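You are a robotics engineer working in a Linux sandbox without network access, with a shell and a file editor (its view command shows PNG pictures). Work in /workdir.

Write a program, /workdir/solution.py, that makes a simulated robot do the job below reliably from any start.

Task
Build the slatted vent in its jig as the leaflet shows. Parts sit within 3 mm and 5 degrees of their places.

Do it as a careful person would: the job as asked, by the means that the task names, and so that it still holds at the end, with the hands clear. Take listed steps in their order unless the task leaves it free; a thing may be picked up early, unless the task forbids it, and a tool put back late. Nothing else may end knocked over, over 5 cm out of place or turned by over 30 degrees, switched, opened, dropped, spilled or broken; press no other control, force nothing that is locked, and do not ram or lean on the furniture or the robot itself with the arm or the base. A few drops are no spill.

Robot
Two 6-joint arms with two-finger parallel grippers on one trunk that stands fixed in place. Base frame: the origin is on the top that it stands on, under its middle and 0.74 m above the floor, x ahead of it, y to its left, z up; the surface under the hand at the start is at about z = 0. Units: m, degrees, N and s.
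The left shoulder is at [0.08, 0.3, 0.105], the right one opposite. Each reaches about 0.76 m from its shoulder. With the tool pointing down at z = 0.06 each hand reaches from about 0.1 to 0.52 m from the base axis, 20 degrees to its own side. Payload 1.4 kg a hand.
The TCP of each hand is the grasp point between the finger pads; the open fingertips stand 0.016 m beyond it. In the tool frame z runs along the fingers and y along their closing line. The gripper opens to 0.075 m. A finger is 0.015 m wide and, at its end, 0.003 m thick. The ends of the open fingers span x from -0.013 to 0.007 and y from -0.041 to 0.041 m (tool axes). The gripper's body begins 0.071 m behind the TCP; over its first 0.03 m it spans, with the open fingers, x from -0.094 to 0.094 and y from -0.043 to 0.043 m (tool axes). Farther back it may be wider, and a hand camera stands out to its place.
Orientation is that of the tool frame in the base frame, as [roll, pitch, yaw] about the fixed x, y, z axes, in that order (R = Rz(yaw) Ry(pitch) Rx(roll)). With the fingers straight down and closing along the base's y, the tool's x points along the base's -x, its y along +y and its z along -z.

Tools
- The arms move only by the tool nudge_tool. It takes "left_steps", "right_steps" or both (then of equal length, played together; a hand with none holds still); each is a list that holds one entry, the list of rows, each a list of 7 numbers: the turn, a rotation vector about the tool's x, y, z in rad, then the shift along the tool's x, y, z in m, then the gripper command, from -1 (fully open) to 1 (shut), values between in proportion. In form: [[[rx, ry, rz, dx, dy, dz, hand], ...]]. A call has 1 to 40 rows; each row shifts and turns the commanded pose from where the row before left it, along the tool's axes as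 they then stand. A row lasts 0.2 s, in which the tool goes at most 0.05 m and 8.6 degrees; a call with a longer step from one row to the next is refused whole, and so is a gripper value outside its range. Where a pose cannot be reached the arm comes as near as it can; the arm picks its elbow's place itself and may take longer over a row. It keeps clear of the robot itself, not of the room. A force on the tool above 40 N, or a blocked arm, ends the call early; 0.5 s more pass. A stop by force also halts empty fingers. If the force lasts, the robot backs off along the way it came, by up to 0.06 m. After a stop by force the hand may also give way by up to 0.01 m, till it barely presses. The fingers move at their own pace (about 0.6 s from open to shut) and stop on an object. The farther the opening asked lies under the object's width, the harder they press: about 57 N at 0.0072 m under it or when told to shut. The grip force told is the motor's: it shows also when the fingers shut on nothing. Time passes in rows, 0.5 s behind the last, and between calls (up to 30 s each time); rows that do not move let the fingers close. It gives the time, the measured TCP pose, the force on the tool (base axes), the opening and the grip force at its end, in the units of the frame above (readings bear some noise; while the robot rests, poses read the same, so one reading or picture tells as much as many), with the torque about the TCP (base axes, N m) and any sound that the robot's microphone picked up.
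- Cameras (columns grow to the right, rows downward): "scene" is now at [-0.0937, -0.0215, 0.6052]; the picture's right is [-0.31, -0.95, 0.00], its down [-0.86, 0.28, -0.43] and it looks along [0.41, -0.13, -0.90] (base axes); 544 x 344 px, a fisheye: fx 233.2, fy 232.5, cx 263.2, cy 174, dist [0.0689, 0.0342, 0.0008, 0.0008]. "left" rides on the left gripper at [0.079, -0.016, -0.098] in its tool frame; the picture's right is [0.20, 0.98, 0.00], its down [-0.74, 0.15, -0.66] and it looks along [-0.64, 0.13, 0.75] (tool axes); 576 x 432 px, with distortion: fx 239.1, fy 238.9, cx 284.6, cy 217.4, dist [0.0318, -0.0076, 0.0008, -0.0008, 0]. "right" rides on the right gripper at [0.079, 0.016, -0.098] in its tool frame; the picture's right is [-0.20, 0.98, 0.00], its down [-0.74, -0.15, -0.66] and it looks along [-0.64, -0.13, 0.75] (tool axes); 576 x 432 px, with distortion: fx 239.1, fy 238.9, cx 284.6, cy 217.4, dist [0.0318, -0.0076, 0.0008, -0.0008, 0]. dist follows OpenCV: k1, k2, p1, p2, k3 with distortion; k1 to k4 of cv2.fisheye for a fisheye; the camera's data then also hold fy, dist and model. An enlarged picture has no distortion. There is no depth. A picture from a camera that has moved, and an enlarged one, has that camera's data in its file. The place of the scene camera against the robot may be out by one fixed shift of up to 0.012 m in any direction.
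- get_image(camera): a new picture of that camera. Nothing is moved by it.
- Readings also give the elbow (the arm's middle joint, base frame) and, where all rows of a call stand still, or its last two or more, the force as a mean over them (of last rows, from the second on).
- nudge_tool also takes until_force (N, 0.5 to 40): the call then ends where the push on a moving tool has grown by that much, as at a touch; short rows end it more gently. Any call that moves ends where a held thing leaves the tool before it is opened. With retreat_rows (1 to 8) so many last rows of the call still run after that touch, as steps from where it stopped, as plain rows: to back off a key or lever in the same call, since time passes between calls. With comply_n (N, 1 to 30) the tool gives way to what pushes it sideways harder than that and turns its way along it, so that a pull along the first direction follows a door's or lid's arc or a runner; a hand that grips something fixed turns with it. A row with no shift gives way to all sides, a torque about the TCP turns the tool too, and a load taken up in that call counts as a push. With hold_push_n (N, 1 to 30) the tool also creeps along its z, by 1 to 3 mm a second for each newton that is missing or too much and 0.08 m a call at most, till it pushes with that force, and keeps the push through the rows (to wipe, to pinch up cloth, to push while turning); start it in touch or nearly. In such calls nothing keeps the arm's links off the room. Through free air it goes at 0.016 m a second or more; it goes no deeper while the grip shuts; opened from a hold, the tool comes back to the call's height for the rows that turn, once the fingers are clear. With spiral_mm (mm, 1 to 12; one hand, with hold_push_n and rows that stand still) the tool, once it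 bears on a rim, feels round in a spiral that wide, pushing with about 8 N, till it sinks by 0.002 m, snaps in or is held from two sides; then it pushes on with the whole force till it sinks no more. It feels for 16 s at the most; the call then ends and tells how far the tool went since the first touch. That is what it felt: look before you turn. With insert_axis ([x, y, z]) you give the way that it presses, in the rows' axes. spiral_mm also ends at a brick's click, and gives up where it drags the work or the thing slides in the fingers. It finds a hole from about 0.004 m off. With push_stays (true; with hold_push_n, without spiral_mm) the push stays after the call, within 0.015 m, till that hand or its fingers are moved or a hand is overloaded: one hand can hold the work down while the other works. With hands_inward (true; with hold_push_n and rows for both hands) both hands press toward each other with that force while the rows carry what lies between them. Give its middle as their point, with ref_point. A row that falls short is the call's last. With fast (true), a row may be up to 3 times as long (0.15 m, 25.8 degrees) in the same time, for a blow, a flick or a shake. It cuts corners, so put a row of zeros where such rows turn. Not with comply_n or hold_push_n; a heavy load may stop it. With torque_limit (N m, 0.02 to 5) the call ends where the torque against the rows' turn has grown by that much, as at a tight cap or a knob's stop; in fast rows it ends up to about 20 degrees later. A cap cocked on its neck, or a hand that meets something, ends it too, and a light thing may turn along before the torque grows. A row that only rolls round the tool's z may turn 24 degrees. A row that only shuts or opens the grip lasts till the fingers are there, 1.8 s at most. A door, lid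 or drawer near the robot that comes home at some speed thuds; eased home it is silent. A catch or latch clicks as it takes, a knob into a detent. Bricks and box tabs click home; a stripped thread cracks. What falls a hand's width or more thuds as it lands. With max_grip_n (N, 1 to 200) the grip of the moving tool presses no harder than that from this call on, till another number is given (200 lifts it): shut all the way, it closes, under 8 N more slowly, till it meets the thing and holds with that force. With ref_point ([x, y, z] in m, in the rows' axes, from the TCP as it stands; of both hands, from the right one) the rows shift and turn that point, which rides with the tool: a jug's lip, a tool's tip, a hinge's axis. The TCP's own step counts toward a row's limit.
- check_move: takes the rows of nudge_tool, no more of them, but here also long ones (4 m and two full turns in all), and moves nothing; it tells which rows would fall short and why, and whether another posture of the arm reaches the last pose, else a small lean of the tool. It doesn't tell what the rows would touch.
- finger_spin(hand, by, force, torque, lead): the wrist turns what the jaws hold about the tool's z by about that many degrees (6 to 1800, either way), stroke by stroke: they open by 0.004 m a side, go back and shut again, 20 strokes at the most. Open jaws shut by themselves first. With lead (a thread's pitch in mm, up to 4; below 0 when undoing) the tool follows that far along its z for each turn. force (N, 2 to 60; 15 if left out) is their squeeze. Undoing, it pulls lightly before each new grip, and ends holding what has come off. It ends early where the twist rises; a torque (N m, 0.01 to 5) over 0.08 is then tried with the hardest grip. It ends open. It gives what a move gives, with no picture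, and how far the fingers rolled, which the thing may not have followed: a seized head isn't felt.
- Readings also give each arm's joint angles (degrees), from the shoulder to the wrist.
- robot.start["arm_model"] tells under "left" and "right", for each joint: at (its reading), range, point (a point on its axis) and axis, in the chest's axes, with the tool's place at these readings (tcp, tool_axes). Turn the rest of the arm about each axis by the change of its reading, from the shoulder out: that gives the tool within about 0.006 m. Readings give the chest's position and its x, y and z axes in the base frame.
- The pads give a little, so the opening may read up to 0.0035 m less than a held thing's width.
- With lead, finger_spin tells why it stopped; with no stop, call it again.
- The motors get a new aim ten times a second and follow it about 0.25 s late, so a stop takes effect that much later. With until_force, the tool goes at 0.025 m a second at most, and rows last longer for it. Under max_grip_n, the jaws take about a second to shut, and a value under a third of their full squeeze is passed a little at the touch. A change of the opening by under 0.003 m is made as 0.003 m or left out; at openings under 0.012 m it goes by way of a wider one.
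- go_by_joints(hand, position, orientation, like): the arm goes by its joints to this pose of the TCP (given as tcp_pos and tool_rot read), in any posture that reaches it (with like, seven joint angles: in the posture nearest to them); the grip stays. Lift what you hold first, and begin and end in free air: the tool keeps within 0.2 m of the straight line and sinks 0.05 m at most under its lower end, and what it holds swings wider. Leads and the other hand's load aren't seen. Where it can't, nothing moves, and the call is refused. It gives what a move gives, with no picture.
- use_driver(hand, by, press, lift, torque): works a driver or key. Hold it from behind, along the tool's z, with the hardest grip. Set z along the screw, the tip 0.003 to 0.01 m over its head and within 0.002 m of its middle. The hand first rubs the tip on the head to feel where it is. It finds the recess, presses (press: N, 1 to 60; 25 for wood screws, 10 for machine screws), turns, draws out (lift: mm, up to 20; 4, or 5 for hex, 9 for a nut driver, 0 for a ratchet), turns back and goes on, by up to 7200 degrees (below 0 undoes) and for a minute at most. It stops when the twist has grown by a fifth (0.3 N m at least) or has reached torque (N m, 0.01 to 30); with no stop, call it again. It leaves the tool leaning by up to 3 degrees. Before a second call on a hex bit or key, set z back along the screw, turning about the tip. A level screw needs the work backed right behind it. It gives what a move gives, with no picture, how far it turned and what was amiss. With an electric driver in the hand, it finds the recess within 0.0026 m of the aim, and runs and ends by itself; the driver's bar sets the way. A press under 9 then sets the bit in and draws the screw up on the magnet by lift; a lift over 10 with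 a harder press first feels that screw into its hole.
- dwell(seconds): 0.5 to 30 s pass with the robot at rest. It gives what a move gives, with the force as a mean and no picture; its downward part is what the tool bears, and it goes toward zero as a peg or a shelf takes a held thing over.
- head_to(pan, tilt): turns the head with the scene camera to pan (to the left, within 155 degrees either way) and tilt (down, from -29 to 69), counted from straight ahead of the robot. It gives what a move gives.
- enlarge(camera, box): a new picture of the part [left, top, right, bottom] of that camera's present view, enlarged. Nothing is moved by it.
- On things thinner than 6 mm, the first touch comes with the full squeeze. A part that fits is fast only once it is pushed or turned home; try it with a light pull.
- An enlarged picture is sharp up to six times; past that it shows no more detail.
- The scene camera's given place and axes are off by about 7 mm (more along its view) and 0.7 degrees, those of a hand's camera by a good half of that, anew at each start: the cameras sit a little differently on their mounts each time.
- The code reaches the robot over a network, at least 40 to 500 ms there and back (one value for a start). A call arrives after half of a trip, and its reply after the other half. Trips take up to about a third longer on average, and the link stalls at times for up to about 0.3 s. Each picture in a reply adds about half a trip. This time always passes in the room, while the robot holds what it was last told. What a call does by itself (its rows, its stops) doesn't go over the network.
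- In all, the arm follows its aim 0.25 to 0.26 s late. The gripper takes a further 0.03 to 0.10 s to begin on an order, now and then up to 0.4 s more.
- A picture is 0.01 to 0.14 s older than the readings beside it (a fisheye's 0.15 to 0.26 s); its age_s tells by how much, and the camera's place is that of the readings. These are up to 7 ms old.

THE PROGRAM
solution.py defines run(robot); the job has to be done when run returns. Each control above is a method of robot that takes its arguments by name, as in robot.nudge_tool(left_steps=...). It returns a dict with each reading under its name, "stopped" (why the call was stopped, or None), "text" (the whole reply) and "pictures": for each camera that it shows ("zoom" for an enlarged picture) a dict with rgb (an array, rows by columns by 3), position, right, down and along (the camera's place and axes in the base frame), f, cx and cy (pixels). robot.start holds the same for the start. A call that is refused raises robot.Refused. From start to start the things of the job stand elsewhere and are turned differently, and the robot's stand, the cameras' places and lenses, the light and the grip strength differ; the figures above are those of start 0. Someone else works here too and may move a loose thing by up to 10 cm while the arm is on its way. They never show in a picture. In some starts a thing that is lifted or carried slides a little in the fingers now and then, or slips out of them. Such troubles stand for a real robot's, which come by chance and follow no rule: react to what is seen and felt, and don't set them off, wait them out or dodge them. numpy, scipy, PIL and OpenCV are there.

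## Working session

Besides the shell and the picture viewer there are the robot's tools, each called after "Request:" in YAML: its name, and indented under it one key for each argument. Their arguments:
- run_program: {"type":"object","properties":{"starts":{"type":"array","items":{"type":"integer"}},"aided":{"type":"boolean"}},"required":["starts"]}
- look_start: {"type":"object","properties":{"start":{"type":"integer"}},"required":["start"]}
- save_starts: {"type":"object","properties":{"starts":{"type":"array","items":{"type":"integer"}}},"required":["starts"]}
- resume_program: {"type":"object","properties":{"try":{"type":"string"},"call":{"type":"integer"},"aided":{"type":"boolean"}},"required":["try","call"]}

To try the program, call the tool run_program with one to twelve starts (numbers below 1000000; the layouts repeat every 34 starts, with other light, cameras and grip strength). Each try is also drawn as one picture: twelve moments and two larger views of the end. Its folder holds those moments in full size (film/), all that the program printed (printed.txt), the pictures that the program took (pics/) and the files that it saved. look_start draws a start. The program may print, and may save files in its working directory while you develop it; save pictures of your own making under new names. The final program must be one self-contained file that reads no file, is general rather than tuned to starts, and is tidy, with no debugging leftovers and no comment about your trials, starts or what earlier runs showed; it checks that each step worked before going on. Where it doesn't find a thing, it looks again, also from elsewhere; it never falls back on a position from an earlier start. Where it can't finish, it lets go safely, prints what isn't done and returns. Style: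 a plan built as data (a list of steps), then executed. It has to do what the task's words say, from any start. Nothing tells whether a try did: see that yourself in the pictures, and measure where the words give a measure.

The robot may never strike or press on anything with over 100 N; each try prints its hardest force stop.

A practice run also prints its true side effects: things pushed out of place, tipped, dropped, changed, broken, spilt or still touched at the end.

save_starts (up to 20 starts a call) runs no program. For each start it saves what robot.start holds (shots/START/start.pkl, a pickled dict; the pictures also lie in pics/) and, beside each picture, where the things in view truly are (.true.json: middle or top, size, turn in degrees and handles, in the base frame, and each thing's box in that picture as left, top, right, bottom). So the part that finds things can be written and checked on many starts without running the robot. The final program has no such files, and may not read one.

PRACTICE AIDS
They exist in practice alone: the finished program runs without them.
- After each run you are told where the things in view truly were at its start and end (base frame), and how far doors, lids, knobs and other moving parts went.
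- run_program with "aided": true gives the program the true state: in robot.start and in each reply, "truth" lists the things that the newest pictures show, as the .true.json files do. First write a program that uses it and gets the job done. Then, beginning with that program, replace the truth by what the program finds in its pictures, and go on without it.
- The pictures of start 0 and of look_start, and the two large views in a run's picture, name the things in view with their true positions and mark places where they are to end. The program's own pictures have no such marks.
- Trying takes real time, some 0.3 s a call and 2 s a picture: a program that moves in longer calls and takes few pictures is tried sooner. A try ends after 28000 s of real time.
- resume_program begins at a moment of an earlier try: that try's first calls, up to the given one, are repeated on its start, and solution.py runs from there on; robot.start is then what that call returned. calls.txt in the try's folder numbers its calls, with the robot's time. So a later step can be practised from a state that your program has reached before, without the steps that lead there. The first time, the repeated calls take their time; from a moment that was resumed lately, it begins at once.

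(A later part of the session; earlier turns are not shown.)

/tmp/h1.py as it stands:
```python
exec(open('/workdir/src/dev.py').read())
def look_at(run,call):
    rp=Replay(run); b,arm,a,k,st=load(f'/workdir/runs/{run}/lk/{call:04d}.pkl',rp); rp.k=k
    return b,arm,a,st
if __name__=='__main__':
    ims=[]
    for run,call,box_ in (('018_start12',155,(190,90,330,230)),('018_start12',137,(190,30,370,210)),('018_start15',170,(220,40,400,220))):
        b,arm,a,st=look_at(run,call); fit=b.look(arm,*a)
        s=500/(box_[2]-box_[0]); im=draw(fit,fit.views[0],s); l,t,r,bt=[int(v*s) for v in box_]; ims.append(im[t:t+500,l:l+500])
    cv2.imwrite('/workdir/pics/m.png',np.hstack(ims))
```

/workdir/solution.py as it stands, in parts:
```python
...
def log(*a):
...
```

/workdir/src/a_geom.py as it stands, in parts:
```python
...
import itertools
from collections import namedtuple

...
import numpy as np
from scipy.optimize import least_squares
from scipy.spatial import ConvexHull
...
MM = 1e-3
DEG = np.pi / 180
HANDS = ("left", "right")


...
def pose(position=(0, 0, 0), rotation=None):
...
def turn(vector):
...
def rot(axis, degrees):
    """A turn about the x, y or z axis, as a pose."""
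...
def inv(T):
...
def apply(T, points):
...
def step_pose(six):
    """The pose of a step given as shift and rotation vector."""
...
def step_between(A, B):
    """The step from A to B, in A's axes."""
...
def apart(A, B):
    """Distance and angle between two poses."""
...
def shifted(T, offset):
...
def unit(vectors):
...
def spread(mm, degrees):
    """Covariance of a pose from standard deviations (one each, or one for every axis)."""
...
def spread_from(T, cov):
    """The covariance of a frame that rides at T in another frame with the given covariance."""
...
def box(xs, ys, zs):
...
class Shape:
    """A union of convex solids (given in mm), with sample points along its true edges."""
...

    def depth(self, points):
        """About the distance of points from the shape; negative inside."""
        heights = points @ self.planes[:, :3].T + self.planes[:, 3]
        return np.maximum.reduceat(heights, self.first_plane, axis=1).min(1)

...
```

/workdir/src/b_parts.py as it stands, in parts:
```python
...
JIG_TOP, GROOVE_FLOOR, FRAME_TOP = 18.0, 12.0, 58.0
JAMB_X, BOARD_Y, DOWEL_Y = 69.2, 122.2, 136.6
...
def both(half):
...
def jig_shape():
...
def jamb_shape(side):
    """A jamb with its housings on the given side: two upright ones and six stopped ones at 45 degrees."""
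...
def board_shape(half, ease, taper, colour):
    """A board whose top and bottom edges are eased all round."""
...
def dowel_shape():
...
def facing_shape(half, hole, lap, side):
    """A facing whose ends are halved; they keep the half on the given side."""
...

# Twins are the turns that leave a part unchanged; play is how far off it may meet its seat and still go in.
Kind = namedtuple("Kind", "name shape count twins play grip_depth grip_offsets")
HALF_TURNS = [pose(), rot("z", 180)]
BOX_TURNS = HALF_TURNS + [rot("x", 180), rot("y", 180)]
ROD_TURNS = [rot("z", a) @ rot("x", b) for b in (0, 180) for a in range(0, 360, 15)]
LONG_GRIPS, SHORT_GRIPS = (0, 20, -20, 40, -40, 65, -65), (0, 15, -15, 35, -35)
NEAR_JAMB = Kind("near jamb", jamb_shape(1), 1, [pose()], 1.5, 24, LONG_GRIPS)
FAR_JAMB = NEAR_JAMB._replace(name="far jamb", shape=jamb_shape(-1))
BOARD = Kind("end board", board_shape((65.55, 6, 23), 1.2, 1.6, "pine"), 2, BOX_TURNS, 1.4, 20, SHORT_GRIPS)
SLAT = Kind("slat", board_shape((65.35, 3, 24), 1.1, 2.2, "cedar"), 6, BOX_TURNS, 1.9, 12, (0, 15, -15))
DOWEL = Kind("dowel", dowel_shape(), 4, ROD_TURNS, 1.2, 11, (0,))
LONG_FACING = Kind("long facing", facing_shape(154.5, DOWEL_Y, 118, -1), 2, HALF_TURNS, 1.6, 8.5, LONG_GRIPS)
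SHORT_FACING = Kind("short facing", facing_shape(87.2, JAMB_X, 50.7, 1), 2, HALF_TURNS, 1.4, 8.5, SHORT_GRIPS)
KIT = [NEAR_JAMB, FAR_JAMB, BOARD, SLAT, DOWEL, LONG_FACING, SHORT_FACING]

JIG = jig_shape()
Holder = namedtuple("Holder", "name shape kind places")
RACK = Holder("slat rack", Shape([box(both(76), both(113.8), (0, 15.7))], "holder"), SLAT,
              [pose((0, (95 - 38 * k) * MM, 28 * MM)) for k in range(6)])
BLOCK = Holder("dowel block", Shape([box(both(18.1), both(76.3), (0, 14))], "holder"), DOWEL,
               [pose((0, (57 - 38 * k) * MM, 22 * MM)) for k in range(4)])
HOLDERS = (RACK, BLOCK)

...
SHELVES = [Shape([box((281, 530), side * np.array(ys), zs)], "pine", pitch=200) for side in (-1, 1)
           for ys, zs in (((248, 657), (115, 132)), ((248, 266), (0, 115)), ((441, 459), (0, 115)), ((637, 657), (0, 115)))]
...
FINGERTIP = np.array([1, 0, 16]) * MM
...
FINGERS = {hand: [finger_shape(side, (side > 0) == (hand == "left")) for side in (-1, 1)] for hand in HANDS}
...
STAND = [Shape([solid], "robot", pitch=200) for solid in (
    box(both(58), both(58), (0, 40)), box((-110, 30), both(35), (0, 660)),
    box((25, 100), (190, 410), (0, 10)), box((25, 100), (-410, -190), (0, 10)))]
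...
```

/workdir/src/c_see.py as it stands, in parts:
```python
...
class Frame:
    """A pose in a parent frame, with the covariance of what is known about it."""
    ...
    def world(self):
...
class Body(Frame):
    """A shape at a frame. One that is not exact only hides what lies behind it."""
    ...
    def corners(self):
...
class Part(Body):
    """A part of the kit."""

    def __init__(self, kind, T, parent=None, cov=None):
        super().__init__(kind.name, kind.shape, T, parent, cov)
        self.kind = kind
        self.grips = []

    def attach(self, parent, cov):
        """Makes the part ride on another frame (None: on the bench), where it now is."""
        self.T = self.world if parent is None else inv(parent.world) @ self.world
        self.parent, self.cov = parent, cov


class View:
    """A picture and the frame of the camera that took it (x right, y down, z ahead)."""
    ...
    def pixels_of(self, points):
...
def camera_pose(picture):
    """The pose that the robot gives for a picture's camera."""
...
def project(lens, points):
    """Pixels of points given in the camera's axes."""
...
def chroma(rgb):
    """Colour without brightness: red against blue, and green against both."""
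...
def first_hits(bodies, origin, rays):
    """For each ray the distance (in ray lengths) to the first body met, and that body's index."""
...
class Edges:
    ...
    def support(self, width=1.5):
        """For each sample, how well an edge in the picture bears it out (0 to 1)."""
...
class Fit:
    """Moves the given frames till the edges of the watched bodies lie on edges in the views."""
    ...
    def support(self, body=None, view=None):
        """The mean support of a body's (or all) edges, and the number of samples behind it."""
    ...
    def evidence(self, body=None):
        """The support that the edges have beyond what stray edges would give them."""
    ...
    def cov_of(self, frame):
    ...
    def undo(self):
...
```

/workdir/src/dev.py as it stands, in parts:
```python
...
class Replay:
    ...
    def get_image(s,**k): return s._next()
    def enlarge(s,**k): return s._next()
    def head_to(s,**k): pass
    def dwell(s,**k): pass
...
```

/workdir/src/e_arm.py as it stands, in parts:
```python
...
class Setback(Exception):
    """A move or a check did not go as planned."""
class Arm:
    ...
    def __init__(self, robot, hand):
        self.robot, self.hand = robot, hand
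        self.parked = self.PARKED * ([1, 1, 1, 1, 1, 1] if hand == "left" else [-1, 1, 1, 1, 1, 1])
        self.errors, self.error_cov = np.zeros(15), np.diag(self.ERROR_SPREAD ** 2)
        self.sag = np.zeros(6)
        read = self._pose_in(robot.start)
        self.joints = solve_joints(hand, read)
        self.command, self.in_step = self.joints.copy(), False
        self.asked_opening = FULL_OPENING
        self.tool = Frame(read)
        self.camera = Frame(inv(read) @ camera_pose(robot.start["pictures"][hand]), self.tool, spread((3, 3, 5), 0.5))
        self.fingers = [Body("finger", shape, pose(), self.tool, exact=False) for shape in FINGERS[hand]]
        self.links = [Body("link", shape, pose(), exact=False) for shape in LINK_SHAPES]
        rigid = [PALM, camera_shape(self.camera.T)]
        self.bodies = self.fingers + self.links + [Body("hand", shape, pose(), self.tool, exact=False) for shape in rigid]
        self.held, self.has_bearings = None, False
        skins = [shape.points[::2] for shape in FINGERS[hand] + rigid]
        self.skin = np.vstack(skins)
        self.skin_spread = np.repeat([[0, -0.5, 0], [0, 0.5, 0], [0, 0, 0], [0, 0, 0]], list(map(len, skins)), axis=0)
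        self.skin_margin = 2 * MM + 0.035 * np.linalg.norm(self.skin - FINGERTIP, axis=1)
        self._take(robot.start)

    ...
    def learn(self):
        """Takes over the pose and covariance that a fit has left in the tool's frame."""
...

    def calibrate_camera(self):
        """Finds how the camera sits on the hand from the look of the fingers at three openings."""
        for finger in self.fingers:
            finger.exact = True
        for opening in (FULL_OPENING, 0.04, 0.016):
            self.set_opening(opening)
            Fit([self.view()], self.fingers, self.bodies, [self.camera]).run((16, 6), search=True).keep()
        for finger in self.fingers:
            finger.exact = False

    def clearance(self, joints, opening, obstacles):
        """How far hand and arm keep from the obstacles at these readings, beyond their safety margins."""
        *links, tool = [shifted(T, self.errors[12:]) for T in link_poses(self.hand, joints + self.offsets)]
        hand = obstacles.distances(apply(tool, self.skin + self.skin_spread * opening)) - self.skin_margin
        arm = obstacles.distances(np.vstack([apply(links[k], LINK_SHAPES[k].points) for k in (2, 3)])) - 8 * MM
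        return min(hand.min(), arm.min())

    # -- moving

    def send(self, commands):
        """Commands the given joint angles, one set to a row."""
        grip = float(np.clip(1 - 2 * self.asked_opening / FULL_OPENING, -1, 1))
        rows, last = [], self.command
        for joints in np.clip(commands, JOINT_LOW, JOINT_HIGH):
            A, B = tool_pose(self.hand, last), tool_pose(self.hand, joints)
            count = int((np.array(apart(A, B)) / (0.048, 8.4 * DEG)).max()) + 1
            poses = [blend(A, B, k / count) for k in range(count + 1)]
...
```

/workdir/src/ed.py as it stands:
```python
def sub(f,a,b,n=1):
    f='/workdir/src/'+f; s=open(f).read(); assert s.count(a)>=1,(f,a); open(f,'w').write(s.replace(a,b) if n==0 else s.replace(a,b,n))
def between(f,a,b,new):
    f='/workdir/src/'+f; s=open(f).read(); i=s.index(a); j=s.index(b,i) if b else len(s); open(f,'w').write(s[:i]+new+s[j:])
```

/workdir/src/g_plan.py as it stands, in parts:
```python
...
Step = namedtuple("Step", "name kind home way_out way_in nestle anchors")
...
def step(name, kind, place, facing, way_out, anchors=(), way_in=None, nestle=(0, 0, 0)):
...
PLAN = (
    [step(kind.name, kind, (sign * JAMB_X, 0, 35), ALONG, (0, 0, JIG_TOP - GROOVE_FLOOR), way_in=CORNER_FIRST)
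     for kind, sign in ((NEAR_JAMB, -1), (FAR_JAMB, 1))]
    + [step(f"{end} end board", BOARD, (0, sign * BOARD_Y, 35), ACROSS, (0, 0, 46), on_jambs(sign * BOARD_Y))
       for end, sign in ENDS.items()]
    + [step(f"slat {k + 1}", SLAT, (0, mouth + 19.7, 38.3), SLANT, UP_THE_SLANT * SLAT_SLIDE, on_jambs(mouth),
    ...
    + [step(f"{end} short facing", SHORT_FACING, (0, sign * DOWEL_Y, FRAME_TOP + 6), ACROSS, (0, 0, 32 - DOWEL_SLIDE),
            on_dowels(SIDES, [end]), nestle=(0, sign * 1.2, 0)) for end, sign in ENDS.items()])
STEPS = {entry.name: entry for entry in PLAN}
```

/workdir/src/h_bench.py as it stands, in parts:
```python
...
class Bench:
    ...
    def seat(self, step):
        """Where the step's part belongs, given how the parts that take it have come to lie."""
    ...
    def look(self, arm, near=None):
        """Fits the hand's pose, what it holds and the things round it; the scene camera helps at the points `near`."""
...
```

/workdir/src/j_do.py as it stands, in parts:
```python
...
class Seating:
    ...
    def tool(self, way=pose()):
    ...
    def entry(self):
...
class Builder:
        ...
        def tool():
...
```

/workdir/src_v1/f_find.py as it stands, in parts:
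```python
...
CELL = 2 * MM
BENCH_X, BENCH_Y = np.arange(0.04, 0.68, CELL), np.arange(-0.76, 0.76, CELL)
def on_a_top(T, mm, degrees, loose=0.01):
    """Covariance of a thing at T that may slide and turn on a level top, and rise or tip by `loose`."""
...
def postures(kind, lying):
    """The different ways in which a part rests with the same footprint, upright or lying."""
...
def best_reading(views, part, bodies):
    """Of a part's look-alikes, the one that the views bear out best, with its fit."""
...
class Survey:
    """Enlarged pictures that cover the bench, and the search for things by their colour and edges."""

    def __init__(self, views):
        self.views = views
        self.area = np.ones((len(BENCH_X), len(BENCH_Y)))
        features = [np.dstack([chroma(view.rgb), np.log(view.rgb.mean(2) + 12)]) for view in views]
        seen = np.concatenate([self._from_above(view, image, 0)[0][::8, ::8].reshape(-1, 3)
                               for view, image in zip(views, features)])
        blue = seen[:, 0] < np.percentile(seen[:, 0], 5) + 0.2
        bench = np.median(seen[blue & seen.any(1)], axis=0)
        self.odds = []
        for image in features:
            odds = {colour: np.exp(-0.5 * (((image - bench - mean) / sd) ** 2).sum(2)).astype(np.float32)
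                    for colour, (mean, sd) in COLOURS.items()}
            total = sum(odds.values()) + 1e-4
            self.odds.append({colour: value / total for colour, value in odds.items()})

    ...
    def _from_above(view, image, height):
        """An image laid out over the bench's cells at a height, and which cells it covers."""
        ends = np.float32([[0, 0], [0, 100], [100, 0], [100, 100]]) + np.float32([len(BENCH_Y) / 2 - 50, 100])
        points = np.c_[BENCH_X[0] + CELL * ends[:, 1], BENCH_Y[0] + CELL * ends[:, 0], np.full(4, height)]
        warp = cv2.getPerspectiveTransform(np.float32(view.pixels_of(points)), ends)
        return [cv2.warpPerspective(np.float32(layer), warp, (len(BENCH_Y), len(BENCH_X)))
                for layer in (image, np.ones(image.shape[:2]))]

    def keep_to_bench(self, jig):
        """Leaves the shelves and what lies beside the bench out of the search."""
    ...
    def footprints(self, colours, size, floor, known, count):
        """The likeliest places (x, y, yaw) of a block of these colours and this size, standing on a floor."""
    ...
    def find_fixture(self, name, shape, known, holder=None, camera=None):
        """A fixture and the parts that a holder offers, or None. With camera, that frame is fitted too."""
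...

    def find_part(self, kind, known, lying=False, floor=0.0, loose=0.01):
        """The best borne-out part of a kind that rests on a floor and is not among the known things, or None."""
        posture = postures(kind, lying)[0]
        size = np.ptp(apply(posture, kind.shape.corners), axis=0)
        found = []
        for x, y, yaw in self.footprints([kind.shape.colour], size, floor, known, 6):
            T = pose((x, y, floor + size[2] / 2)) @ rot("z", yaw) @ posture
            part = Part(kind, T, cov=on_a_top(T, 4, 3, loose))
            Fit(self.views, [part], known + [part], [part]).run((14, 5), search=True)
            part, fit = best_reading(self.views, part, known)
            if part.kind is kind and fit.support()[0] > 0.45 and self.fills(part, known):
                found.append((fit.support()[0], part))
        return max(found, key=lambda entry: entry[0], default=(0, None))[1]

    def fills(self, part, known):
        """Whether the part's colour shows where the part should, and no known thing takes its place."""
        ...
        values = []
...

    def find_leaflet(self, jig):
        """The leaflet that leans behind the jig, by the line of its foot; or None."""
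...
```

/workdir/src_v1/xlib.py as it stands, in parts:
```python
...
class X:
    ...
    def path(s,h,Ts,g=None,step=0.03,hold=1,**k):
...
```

View /workdir/pics/m.png

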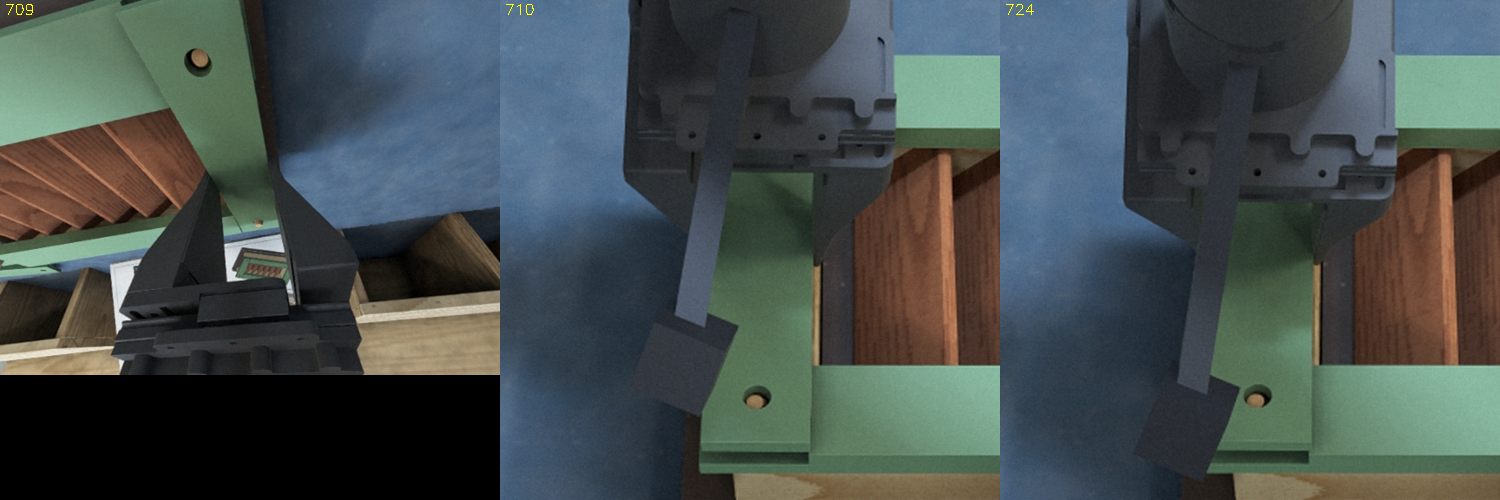

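```bash
cd /workdir && cat > /tmp/st.py <<'EOF'
import os; os.environ['OMP_NUM_THREADS']='1'; os.environ['OPENBLAS_NUM_THREADS']='1'
exec(open('/tmp/h1.py').read().split("if __name__")[0])
cv2.setNumThreads(1)
def do(c):
    run,call,name=c
    b,arm,a,st=look_at(run,call); seen=b.look(arm,*a); out=[]
    def test(part,bodies):
        f=Fit(seen.views,[part],bodies,[part]).run((5,3)); return [*f.support(part,seen.views[0]),*f.support(part,seen.views[1]),f.support()[0]]
    p=b.seated[name]; out.append((p.name,1,run,name,test(p,seen.bodies)))
    for s in PLAN:
        if s.name not in b.seated and all(h in b.seated for h,_ in s.anchors) and s.kind.name[-4:]==p.name[-4:]:
            q=Part(s.kind,b.seat(s),cov=spread(0.7,0.5)); out.append((q.name,0,run,s.name,test(q,seen.bodies+[q])))
    return out
if __name__=='__main__':
    from multiprocessing import Pool
    C=[]
    for r in sorted(glob.glob('/workdir/runs/018*')):
        for l in open(r+'/log.txt'):
            if 'SEATED' in l: C.append((os.path.basename(r),int(l.split()[0])-1,l.split('SEATED ')[1].split(' out')[0]))
    R=sum(Pool(2).map(do,C,1),[]); pickle.dump(R,open('/tmp/st.pkl','wb'))
    for k in ('jamb','board','slat','dowel','long','short'):
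        for pres in (1,0):
            v=np.array([x[4] for x in R if k in x[0] and x[1]==pres]); 
            if len(v): print(k,pres,len(v),*['%s %s'%(nm,np.percentile(v[v[:,j]>=10,i],[0,5,50,95,100]) if (v[:,j]>=10).any() else '') for nm,i,j in (('hand',0,1),('zoom',2,3))],'all',np.percentile(v[:,4],[0,5,50,95,100]),'n',np.percentile(v[:,1],[0,50]),np.percentile(v[:,3],[0,50]))
EOF
time python3 /tmp/st.py
```

```text
jamb 1 22 hand [0.5  0.54 0.6  0.65 0.66] zoom [0.57 0.57 0.59 0.63 0.64] all [0.58 0.58 0.59 0.61 0.64] n [121. 163.] [213. 276.]
jamb 0 11 hand [0.13 0.13 0.14 0.15 0.15] zoom [0.1  0.11 0.2  0.3  0.31] all [0.13 0.13 0.14 0.15 0.15] n [267. 316.] [0. 4.]
board 1 19 hand [0.5  0.52 0.55 0.61 0.61] zoom [0.51 0.52 0.59 0.62 0.62] all [0.52 0.52 0.56 0.61 0.61] n [57. 63.] [ 0. 52.]
board 0 10 hand [0.33 0.33 0.33 0.33 0.33] zoom  all [0.   0.   0.   0.18 0.33] n [0. 0.] [0. 0.]
slat 1 54 hand [0.11 0.18 0.26 0.5  0.6 ] zoom [0.54 0.6  0.7  0.8  0.84] all [0.27 0.31 0.4  0.57 0.63] n [69. 88.] [27. 34.]
slat 0 135 hand [0.   0.   0.02 0.06 0.08] zoom [0.   0.   0.01 0.16 0.23] all [0.   0.   0.02 0.06 0.15] n [27. 53.] [ 0. 23.]
dowel 1 24 hand [0.2  0.28 0.41 0.64 0.67] zoom [0.19 0.25 0.42 0.55 0.56] all [0.29 0.29 0.39 0.58 0.59] n [19. 30.] [ 0. 31.]
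dowel 0 44 hand [0.05 0.07 0.1  0.33 0.46] zoom  all [0.   0.   0.   0.12 0.46] n [0. 0.] [0. 0.]
long 1 8 hand [0.68 0.69 0.78 0.81 0.81] zoom [0.63 0.65 0.71 0.73 0.74] all [0.65 0.67 0.73 0.75 0.75] n [77.  84.5] [163. 173.]
long 0 4 hand [0.13 0.13 0.17 0.26 0.27] zoom [0.15 0.16 0.3  0.31 0.31] all [0.13 0.13 0.19 0.24 0.24] n [69.  69.5] [ 0.  17.5]
short 1 6 hand [0.64 0.64 0.74 0.79 0.8 ] zoom [0.35 0.38 0.61 0.64 0.64] all [0.6  0.61 0.67 0.7  0.71] n [70.  86.5] [ 3.  58.5]
short 0 19 hand [0.25 0.25 0.31 0.4  0.45] zoom [0.3  0.31 0.51 0.66 0.67] all [0.   0.   0.43 0.66 0.67] n [0. 0.] [ 0. 69.]
real	0m54.797s
user	1m44.857s
sys	0m0.337s
```

```bash
cd /workdir && python3 - <<'EOF'
s=open('/tmp/st.py').read()
s=s.replace("return [*f.support(part,seen.views[0]),*f.support(part,seen.views[1]),f.support()[0]]","""rest=[x for x in seen.watched if x is not part]; others=[x for x in bodies if x is not part]
        return [f.support()[1],Fit(seen.views,rest+[part],bodies,[]).run((3,)).evidence()-Fit(seen.views,rest,others,[]).run((3,)).evidence()]""")
s=s[:s.index("            v=np.array")]+"""            v=[x for x in R if k in x[0] and x[1]==pres and x[4][0]>=10]; v.sort(key=lambda x:x[4][1]*(2*pres-1))
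            print(k,pres,len(v),[(x[2][9:],x[4][0],round(x[4][1],1)) for x in v[:5]],'median',np.median([x[4][1] for x in v]) if v else '')
"""
open('/tmp/st.py','w').write(s)
EOF
python3 /tmp/st.py
```

```text
jamb 1 22 [('4', 359, 115.5), ('15', 366, 120.9), ('14', 357, 124.8), ('10', 363, 126.0), ('13', 377, 127.5)] median 148.35408928764568
jamb 0 11 [('4', 301, -93.0), ('10', 297, -95.2), ('8', 301, -98.5), ('14', 267, -99.6), ('13', 320, -99.7)] median -102.31652336128087
board 1 19 [('13', 66, 19.9), ('1', 74, 21.7), ('7', 72, 22.1), ('8', 68, 24.4), ('14', 80, 32.0)] median 39.91406792821749
board 0 1 [('4', 20, -9.1)] median -9.068887827372976
slat 1 54 [('0', 134, 25.3), ('14', 126, 32.4), ('1', 138, 33.1), ('16', 134, 34.1), ('0', 122, 35.2)] median 43.49759133969846
slat 0 135 [('0', 27, -13.6), ('13', 29, -13.7), ('1', 28, -13.8), ('7', 35, -16.1), ('4', 28, -16.5)] median -41.16356243145037
dowel 1 24 [('0', 57, -10.8), ('10', 36, -0.9), ('7', 27, -0.2), ('10', 28, 0.9), ('13', 45, 1.4)] median 7.0697266212772405
dowel 0 10 [('4', 24, 0.6), ('16', 23, -8.3), ('4', 33, -8.9), ('13', 34, -10.2), ('1', 34, -10.4)] median -10.505253346280867
long 1 8 [('4', 251, 196.0), ('13', 261, 219.6), ('10', 257, 220.7), ('8', 261, 223.1), ('4', 258, 239.6)] median 231.37898088106977
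long 0 4 [('8', 70, -63.1), ('13', 79, -65.2), ('10', 94, -69.9), ('4', 107, -78.7)] median -67.55276689622465
short 1 6 [('13', 100, 37.3), ('8', 120, 45.1), ('13', 119, 82.5), ('10', 141, 100.4), ('8', 181, 112.0)] median 91.43070995605557
short 0 17 [('8', 37, -2.2), ('13', 37, -2.3), ('4', 40, -2.8), ('10', 48, -4.9), ('10', 26, -14.0)] median -24.000872357768685
```

```bash
cd /workdir && rm -rf src_v2 && cp -r src src_v2 && python3 - <<'EOF'
exec(open('/workdir/src/ed.py').read())
# ---- geometry / parts
sub('a_geom.py','from scipy.optimize import least_squares','from scipy.optimize import least_squares, linprog')
sub('a_geom.py','from collections import namedtuple','from collections import Counter, namedtuple')
sub('a_geom.py','HANDS = ("left", "right")','HANDS = ("left", "right")\nUP = np.array([0, 0, 1.0])')
sub('a_geom.py','''    def depth(self, points):''','''    def size_in(self, T):
        """The shape's extent along the axes of a frame in which it has the pose T."""
        return np.ptp(apply(T, self.corners), axis=0)

    def depth(self, points):''')
between('b_parts.py','# Twins are the turns','JIG = jig_shape()','''# Twins are the turns that leave a part unchanged; play is how far off it may meet its seat and still go in.
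# The fingers reach grip_depth down its faces, at one of the offsets along it and with one of the leans.
Kind = namedtuple("Kind", "name shape count twins play grip_depth grip_offsets leans")
HALF_TURNS = [pose(), rot("z", 180)]
BOX_TURNS = HALF_TURNS + [rot("x", 180), rot("y", 180)]
ROD_TURNS = [rot("z", a) @ rot("x", b) for b in (0, 180) for a in range(0, 360, 15)]
LONG_GRIPS, SHORT_GRIPS = (0, 20, -20, 40, -40, 65, -65), (0, 15, -15, 35, -35)
LEANS = (0, 10, -10, 20, -20, 30, 40, 50)
NEAR_JAMB = Kind("near jamb", jamb_shape(1), 1, [pose()], 1.5, 24, LONG_GRIPS, LEANS)
FAR_JAMB = NEAR_JAMB._replace(name="far jamb", shape=jamb_shape(-1))
BOARD = Kind("end board", board_shape((65.55, 6, 23), 1.2, 1.6, "pine"), 2, BOX_TURNS, 1.4, 20, SHORT_GRIPS, LEANS)
SLAT = Kind("slat", board_shape((65.35, 3, 24), 1.1, 2.2, "cedar"), 6, BOX_TURNS, 1.9, 12, (0, 15, -15), LEANS)
DOWEL = Kind("dowel", dowel_shape(), 4, ROD_TURNS, 1.2, 11, (0,), (0, 10, 20, 30, 40))
LONG_FACING = Kind("long facing", facing_shape(154.5, DOWEL_Y, 118, -1), 2, HALF_TURNS, 1.6, 8.5, LONG_GRIPS, LEANS)
SHORT_FACING = Kind("short facing", facing_shape(87.2, JAMB_X, 50.7, 1), 2, HALF_TURNS, 1.4, 8.5, SHORT_GRIPS, LEANS)
KIT = [NEAR_JAMB, FAR_JAMB, BOARD, SLAT, DOWEL, LONG_FACING, SHORT_FACING]

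''')
sub('b_parts.py','''BLOCK = Holder("dowel block", Shape([box(both(18.1), both(76.3), (0, 14))], "holder"), DOWEL,
               [pose((0, (57 - 38 * k) * MM, 22 * MM)) for k in range(4)])
''','''BLOCK_HOLES = [57 - 38 * k for k in range(4)]
BLOCK = Holder("dowel block", Shape([box(both(18.1), both(76.3), (0, 14))], "holder",
                                    [((0, y, 14), 4.3, 1) for y in BLOCK_HOLES]), DOWEL,
               [pose((0, y * MM, 22 * MM)) for y in BLOCK_HOLES])
''')
sub('c_see.py','''    """A part of the kit."""

    def __init__(self, kind, T, parent=None, cov=None):
        super().__init__(kind.name, kind.shape, T, parent, cov)
        self.kind = kind
        self.grips = []
''','''    """A part of the kit. While it is adrift, its pose is known only roughly and each look searches for it."""

    def __init__(self, kind, T, parent=None, cov=None):
        super().__init__(kind.name, kind.shape, T, parent, cov)
        self.kind = kind
        self.is_adrift = self.was_missed = False
        self.origin, self.grips = None, []
''')
sub('g_plan.py','nestle=(0, sign * 1.2, 0)','nestle=(0, sign * 3, 0)')
sub('g_plan.py','''STEPS = {entry.name: entry for entry in PLAN}
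''','''STEPS = {entry.name: entry for entry in PLAN}


def interim_step(kind, home, drop):
    """A step that lets a part down by `drop` into a place outside the frame."""
    return Step(f"{kind.name} to be put aside", kind, home, drop * UP, [inv(home) @ shifted(home, drop * UP)], 0 * UP, [])
''')
# ---- arm
sub('e_arm.py','''        self.held, self.has_bearings = None, False
        skins = [shape.points[::2] for shape in FINGERS[hand] + rigid]
''','''        self.held, self.way_back, self.has_bearings = None, None, False
        self.rigid = rigid
        skins = [shape.points[::2] for shape in FINGERS[hand] + rigid]
''')
sub('e_arm.py','''    def calibrate_camera(self):''','''    def plain_view(self):
        """A view from the hand's camera without the distortion of its lens."""
        picture = self.robot.enlarge(camera=self.hand, box=[0, 0, *self.robot.start["pictures"][self.hand]["rgb"].shape[1::-1]])
        return View(picture["pictures"]["zoom"], self.camera)

    def calibrate_camera(self):''')
sub('e_arm.py','''    # -- moving
''','''    def gap_to(self, other, T, opening, other_opening):
        """How far this hand keeps from the other one, whose tool is at T in this tool's frame."""
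        points = apply(T, other.skin + other.skin_spread * other_opening)
        fingers = [shape.depth(points - (0, side * opening / 2, 0)) for shape, side in zip(FINGERS[self.hand], (-1, 1))]
        return (np.min(fingers + [shape.depth(points) for shape in self.rigid], axis=0) - other.skin_margin).min()

    @property
    def is_parked(self):
        return np.abs(self.joints - self.parked).max() < 6 * DEG

    @property
    def has_load(self):
        return self.held is not None and self.opening > self.held.shape.size_in(self.held.grips[0])[1] - 4 * MM

    # -- moving
''')
# ---- finding
between('f_find.py','        features = [np.dstack','        blue = seen','''        features = [np.dstack([chroma(view.rgb), np.log(view.rgb.mean(2) + 12)]) for view in views]
        seen = np.concatenate([self._from_above(view, image, 0)[0][::8, ::8].reshape(-1, 3)
                               for view, image in zip(views, features)])
        seen = seen[seen.any(1)]
''')
sub('f_find.py','bench = np.median(seen[blue & seen.any(1)], axis=0)','bench = np.median(seen[blue], axis=0)')
between('f_find.py','        ends = np.float32([[0, 0]','        return [cv2.warpPerspective','''        C = view.camera.world
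        ahead = C[:2, 3] + C[:2, 2] * (height - C[2, 3]) / C[2, 2]
        points = np.c_[ahead + box(both(0.05), both(0.05), [0])[:, :2], np.full(4, height)]
        cells = (points[:, 1::-1] - (BENCH_Y[0], BENCH_X[0])) / CELL
        warp = cv2.getPerspectiveTransform(np.float32(view.pixels_of(points)), np.float32(cells))
''')
between('f_find.py','    def find_part(self','    def fills(self','''    def find_part(self, kind, known):
        """The best borne-out part of a kind that stands on the bench and is not among the known things, or None."""
        size = kind.shape.size_in(pose())
        guesses = [pose((x, y, size[2] / 2)) @ rot("z", yaw)
                   for x, y, yaw in self.footprints([kind.shape.colour], size, 0, known, 6)]
        part, _ = self._best_of([Part(kind, T, cov=on_a_top(T, 4, 3)) for T in guesses], known)
        if part:
            part.cov = on_a_top(part.T, 1.5, 0.6, 0.05)
        return part

    def find_fallen(self, kind, known):
        """Like find_part, for a part that may lie on any side and on top of other things."""
        guesses = []
        for lying, floor in itertools.product((False, True), self.FLOORS):
            posture = postures(kind, lying)[0]
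            size = kind.shape.size_in(posture)
            for x, y, yaw in self.footprints([kind.shape.colour], size, floor, known, 3):
                seen_at = pose((x, y, floor + size[2] / 2)) @ rot("z", yaw)
                guesses += [T @ posture for T in self._resting_poses(seen_at, size, known)]
        guesses = [T for k, T in enumerate(guesses)
                   if all(np.hypot(*np.divide(apart(T, other), (5 * MM, 5 * DEG))) > 1 for other in guesses[:k])]
        part, fit = self._best_of([Part(kind, T, cov=spread(4, (7, 3, 3) if kind is not DOWEL else 6)) for T in guesses], known)
        if part:
            part.is_adrift, part.cov = True, 4 * fit.cov_of(part) + spread(1.5, 1.5)
        return part

    def _resting_poses(self, T, size, known):
        """Where a block that is seen at T would rest on the known things, if that is at about this height."""
        sight = T[:3, 3] - self.views[0].camera.world[:3, 3]
        grid = box(*[np.linspace(-half, half, int(half / 0.003) + 2) for half in size[:2] / 2 - MM], [0])
        height, supports = T[2, 3], [body for body in known if body.exact]
        rays = apply(T, grid) * (1, 1, 0) - (T[:3, 3] * (1, 1, 0) + 5 * UP)
        tops = 5 * (1 - np.minimum(first_hits(supports, T[:3, 3] * (1, 1, 0) + 5 * UP, rays)[0], 1))
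        level, along, across = linprog([1, 0, 0], -np.c_[np.ones(len(grid)), grid[:, :2]], -tops, bounds=(None, None)).x
        if abs(level + size[2] / 2 - height) > 0.014:
            return []
        T = T @ rot("y", -np.arctan(along) / DEG) @ rot("x", np.arctan(across) / DEG)
        return [shifted(T, sight * (level + size[2] / 2 / T[2, 2] - height) / sight[2])]

    def _best_of(self, parts, known):
        found = []
        for part in parts:
            kind = part.kind
            if Fit(self.views, [part], known + [part], [part]).run((14, 5), search=True).support()[0] > 0.25:
                part, fit = best_reading(self.views, part, known)
                if part.kind is kind and fit.support()[0] > 0.45 and self.fills(part, known):
                    found.append((part, fit))
        return max(found, key=lambda entry: entry[1].support()[0], default=(None, None))

''')
sub('f_find.py','''by their colour and edges."""

''','''by their colour and edges."""

    FLOORS = np.array([0, JIG_TOP, (JIG_TOP + FRAME_TOP) / 2, FRAME_TOP]) * MM

''')
EOF
cat > src/h_bench.py <<'EOF'


# ---------------------------------------------------------------- what is known of the bench

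class Bench:
    """The fixtures, the loose and the seated parts, and the looks that keep their poses true."""

    HEAD_ANGLES = ((0, 57), (-12, 62), (12, 52))
    SURVEY_STRIPS = (-0.52, -0.18, 0.1, 0.4)
    CLEARLY_ABSENT, CLEARLY_THERE = -4, 3

    def __init__(self, robot, arms):
        self.robot, self.arms = robot, arms
        self.fixtures = [Body("stand", shape, pose(), exact=False) for shape in STAND]
        self.loose, self.seated = [], {}
        self.jig = self.scene = self.lens = None
        self.has_changed = False

    def things(self):
        return self.fixtures + self.loose + list(self.seated.values())

    def bodies(self):
        return self.things() + [body for arm in self.arms for body in arm.bodies + [arm.held] if body]

    def missing(self, kind):
        return kind.count - sum(getattr(body, "kind", None) is kind for body in self.bodies())

    def seat(self, step):
        """Where the step's part belongs, given how the parts that take it have come to lie."""
        home = self.jig.T @ step.home
        if not step.anchors:
            return home
        planned = np.array([apply(self.jig.T, point) for _, point in step.anchors])
        actual = np.array([apply(self.seated[host].world @ inv(STEPS[host].home), point) for host, point in step.anchors])
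        (a, b), (c, d) = (planned[-1] - planned[0])[:2], (actual[-1] - actual[0])[:2]
        twist = rot("z", np.arctan2(a * d - b * c, a * c + b * d) / DEG)
        return pose(actual.mean(0) * (1, 1, 0)) @ twist @ pose(-planned.mean(0) * (1, 1, 0)) @ home

    def way_out(self, step):
        return self.jig.T[:3, :3] @ step.way_out

    def presence(self, part, views):
        """How much better the views are explained with the part than without it."""
        others = [body for body in self.bodies() if body is not part]
        around = [thing for thing in self.things() if thing.exact and thing is not part]
        return (Fit(views, around + [part], others + [part], []).run((3,)).evidence()
                - Fit(views, around, others, []).run((3,)).evidence())

    # -- with the scene camera

    def zoom(self, points, margin=0.0):
        """An enlarged scene view that holds the given points."""
        points = (points[:, None] + box(both(margin), both(margin), [0])).reshape(-1, 3)
        pixels = project(self.lens, apply(inv(self.scene.T), points))
        size = np.array(self.lens["rgb"].shape[1::-1])
        low = np.clip(pixels.min(0), 0, size - 20)
        high = np.clip(pixels.max(0), low + 20, size)
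        picture = self.robot.enlarge(camera="scene", box=[int(edge) for edge in (*low, *high)])
        return View(picture["pictures"]["zoom"], self.scene)

    def _overview(self):
        return Survey([self.zoom(box((0.12, 0.6), (y - 0.19, y + 0.19), (0, 0.05))) for y in self.SURVEY_STRIPS])

    def find_jig(self):
        """Turns the head to the bench, from one angle after another till it finds the jig."""
        for pan, tilt in self.HEAD_ANGLES:
            self.robot.head_to(pan=pan, tilt=tilt)
            self.robot.dwell(seconds=0.5)
            self.lens = self.robot.get_image(camera="scene")["pictures"]["scene"]
            self.scene = Frame(camera_pose(self.lens), cov=spread((6, 6, 8), 0.8))
            survey = self._overview()
            found = survey.find_fixture("jig", JIG, [], camera=self.scene)
            if found:
                self.jig, self.scene.cov = found[0], spread(0.3, 0.03)
                survey.keep_to_bench(self.jig)
                found += [Body("shelf", shape, pose(), self.jig, exact=False) for shape in SHELVES]
                self.fixtures += [body for body in found + [survey.find_leaflet(self.jig)] if body]
                return self.find_missing(survey)
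        raise Setback("the jig is not to be seen")

    def survey(self):
        """Looks over the whole bench: forgets the parts that have gone, and searches for them."""
        survey = self._overview()
        survey.keep_to_bench(self.jig)
        self.has_changed = False
        self.loose = [part for part in self.loose if part.parent or self._still_there(survey, part)]
        self.find_missing(survey)

    def _still_there(self, survey, part):
        others = [thing for thing in self.things() if thing is not part]
        fit = Fit(survey.views, [part], self.bodies(), [part]).run((6, 4))
        fit.undo()
        return fit.support()[0] > 0.36 and survey.fills(part, others)

    def find_missing(self, survey):
        """Searches a survey for the holders and the parts whose places are not known."""
        self._add_parts(survey.find_part, [kind for kind in KIT if all(kind is not holder.kind for holder in HOLDERS)])
        for holder in HOLDERS:
            self._find_holder(survey, holder)
        self._add_parts(survey.find_fallen, KIT)

    def _add_parts(self, find, kinds):
        for kind in kinds:
            while self.missing(kind) > 0 and (part := find(kind, self.bodies())):
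                self.loose.append(part)

    def _find_holder(self, survey, holder):
        fixture = next((body for body in self.fixtures if body.name == holder.name), None)
        if fixture is None:
            found = survey.find_fixture(holder.name, holder.shape, self.bodies(), holder) or []
            self.fixtures += found[:1]
            parts = found[1:]
        elif self.missing(holder.kind) > 0:
            taken = [part.T for part in self.loose if part.parent is fixture]
            parts = [Part(holder.kind, place, fixture) for place in holder.places
                     if all(apart(place, T)[0] > 0.01 for T in taken)]
            views = [self.zoom(fixture.corners(), 0.02)]
            parts = [part for part in parts if self.presence(part, views) > self.CLEARLY_THERE]
        else:
            parts = []
        for part in parts[:self.missing(holder.kind)]:
            part.cov = spread((0.4, 0.3, 0.05), (0.8, 0.8 if part.kind is DOWEL else 0.05, 0.2))
            self.loose.append(part)

    def frame_view(self):
        """A close scene view of the jig, with the seated parts fitted to it."""
        views, parts = [self.zoom(apply(self.jig.T, box(both(0.11), both(0.175), (0, 0.08))))], list(self.seated.values())
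        Fit(views, [self.jig] + parts, self.bodies(), [self.scene] + parts).run((5, 3))
        return views

    def check_frame(self):
        """Forgets the seated parts that have left their seats."""
        views = self.frame_view()
        for name, part in list(self.seated.items()):
            if self.presence(part, views) < 3 * self.CLEARLY_ABSENT:
                print(f"The {name} has left its seat.")
                del self.seated[name]

    def find_in_seat(self, step, least):
        """Counts a missing part as seated if its presence in the step's seat is above `least`."""
        if step.name not in self.seated and self.missing(step.kind) > 0:
            part = Part(step.kind, self.seat(step), cov=spread(0.7, 0.5))
            views = [self.zoom(part.corners(), 0.03)]
            Fit(views, [part], self.bodies() + [part], [part]).run((5, 3))
            if self.presence(part, views) > least:
                part.cov, self.seated[step.name] = spread(0.3, 0.15), part

    # -- with a hand's camera

    def look(self, arm, near=None):
        """Fits the hand's pose, what it holds and the things round it; the scene camera helps at the points `near`."""
        views, bodies, eye = [arm.view()], self.bodies(), arm.camera.world[:3, 3]
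        offered = [other.held for other in self.arms if other.held and other.held.is_adrift]
        watched = [thing for thing in self.things() + offered if thing.exact
                   and np.linalg.norm(thing.corners() - eye, axis=1).min() < 0.4]
        adrift = [thing for thing in watched if getattr(thing, "is_adrift", False)]
        doubt = np.sqrt(np.trace(arm.tool.cov[:3, :3])) / 0.12 + np.sqrt(np.trace(arm.tool.cov[3:, 3:]))
        reach = int(np.clip(2.5 * doubt * views[0].lens["f"], 12, 50))
        Fit(views, [thing for thing in watched if thing not in adrift], bodies, [arm.tool]).run((reach, 6), search=True)
        if near is not None:
            views.append(self.zoom(near, 0.035))
        for part in adrift:
            Fit(views, [part], bodies, [part]).run((20, 6), search=True)
        held = [arm.held] if arm.held else []
        if held:
            self._follow_load(arm.held, views, bodies)
        movable = [thing for thing in watched if thing is not self.jig] + held + [self.scene] * (len(views) - 1)
        fit = Fit(views, watched + held, bodies, [arm.tool] + movable).run((5, 3))
        arm.tool.cov = fit.cov_of(arm.tool)
        arm.learn()
        for part in self.loose:
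            support, count = fit.support(part)
            if part.parent is None and count >= 40 and support < 0.3 and not part.was_missed:
                self.has_changed = part.was_missed = True
        return fit

    @staticmethod
    def _follow_load(part, views, bodies):
        """Puts a held part where it was gripped or last slid to, unless the views clearly show a new slide."""
        def evidence_at(T):
            part.T = T
            return Fit(views, [part], bodies, [part]).run((5,)).evidence()

        evidence, grip = max(((evidence_at(T), T) for T in part.grips), key=lambda entry: entry[0])
        cov, sideways = part.cov, min(5, part.shape.high[0] / MM / 2)
        part.T, part.cov = grip, cov + spread_from(pose(-FINGERTIP) @ grip, spread((sideways, 0, 5), (0, 4, 0)))
        slid = Fit(views, [part], bodies, [part]).run((24, 8, 5), search=True)
        if slid.support()[0] > 0.38 and slid.evidence() > evidence + 0.1 * abs(evidence) + 3:
            grip = step_pose(step_between(pose(), part.T @ inv(grip)) * (1, 0, 1, 0, 1, 0)) @ grip
            part.grips[1:] = [grip]
        part.T, part.cov = grip, cov

    def watch_load(self, arm, near=None):
        """Looks, and makes sure that the part is still in the fingers."""
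        if not arm.has_load:
            raise Setback(f"the {arm.held.name} has slipped out")
        return self.look(arm, near)

    @staticmethod
    def take(arm, part):
        """Notes that the fingers have closed on the part, which puts it midway between their pads."""
        part.attach(arm.tool, None)
        normal = max(part.T[:3, 1:3].T, key=lambda axis: abs(axis[1]))
        square = pose(FINGERTIP) @ pose(rotation=turn(np.cross(normal, (0, np.sign(normal[1]), 0)))) @ pose(-FINGERTIP)
        part.T = square @ part.T
        part.T[1, 3] = 0
        lengthwise = np.clip(part.shape.high[0] / MM / 70, 0.8, 1.6)
        doubt = spread((lengthwise, 0.3, 0.7), (0.4, 0.6, 0.3))
        part.cov = spread_from(pose(-FINGERTIP) @ part.T, doubt)
        part.grips, part.is_adrift, arm.held = [part.T], False, part

    def check_seated(self, arm, step):
        """Fits a part that has been let go in its seat, and tells how far it still stands out."""
        part, home, axis = self.seated[step.name], self.seat(step), unit(self.way_out(step))
        home = min((home @ twin for twin in step.kind.twins), key=lambda T: apart(T, part.T)[1])
        released = (part.T[:3, 3] - home[:3, 3]) @ axis
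        guesses = [part.T] + [shifted(home, axis * out) for out in np.arange(0, max(released, 0) + 4 * MM, 4 * MM)]
        part.T, part.cov = home, spread(0.7, 0.5)
        seen = self.look(arm, part.corners())
        scores = []
        for T in guesses:
            part.T = T
            Fit(seen.views, [part], seen.bodies, [part]).run((5, 3))
            scores.append((self.presence(part, seen.views), part.T))
        presence, part.T = max(scores, key=lambda entry: entry[0])
        part.cov = spread(0.3, 0.15)
        if presence < self.CLEARLY_ABSENT:
            del self.seated[step.name]
            raise Setback(f"the {step.name} is not in its seat")
        return ((part.corners() - apply(home, part.shape.corners)) @ axis).max()
EOF
```

```text
(no output)
```

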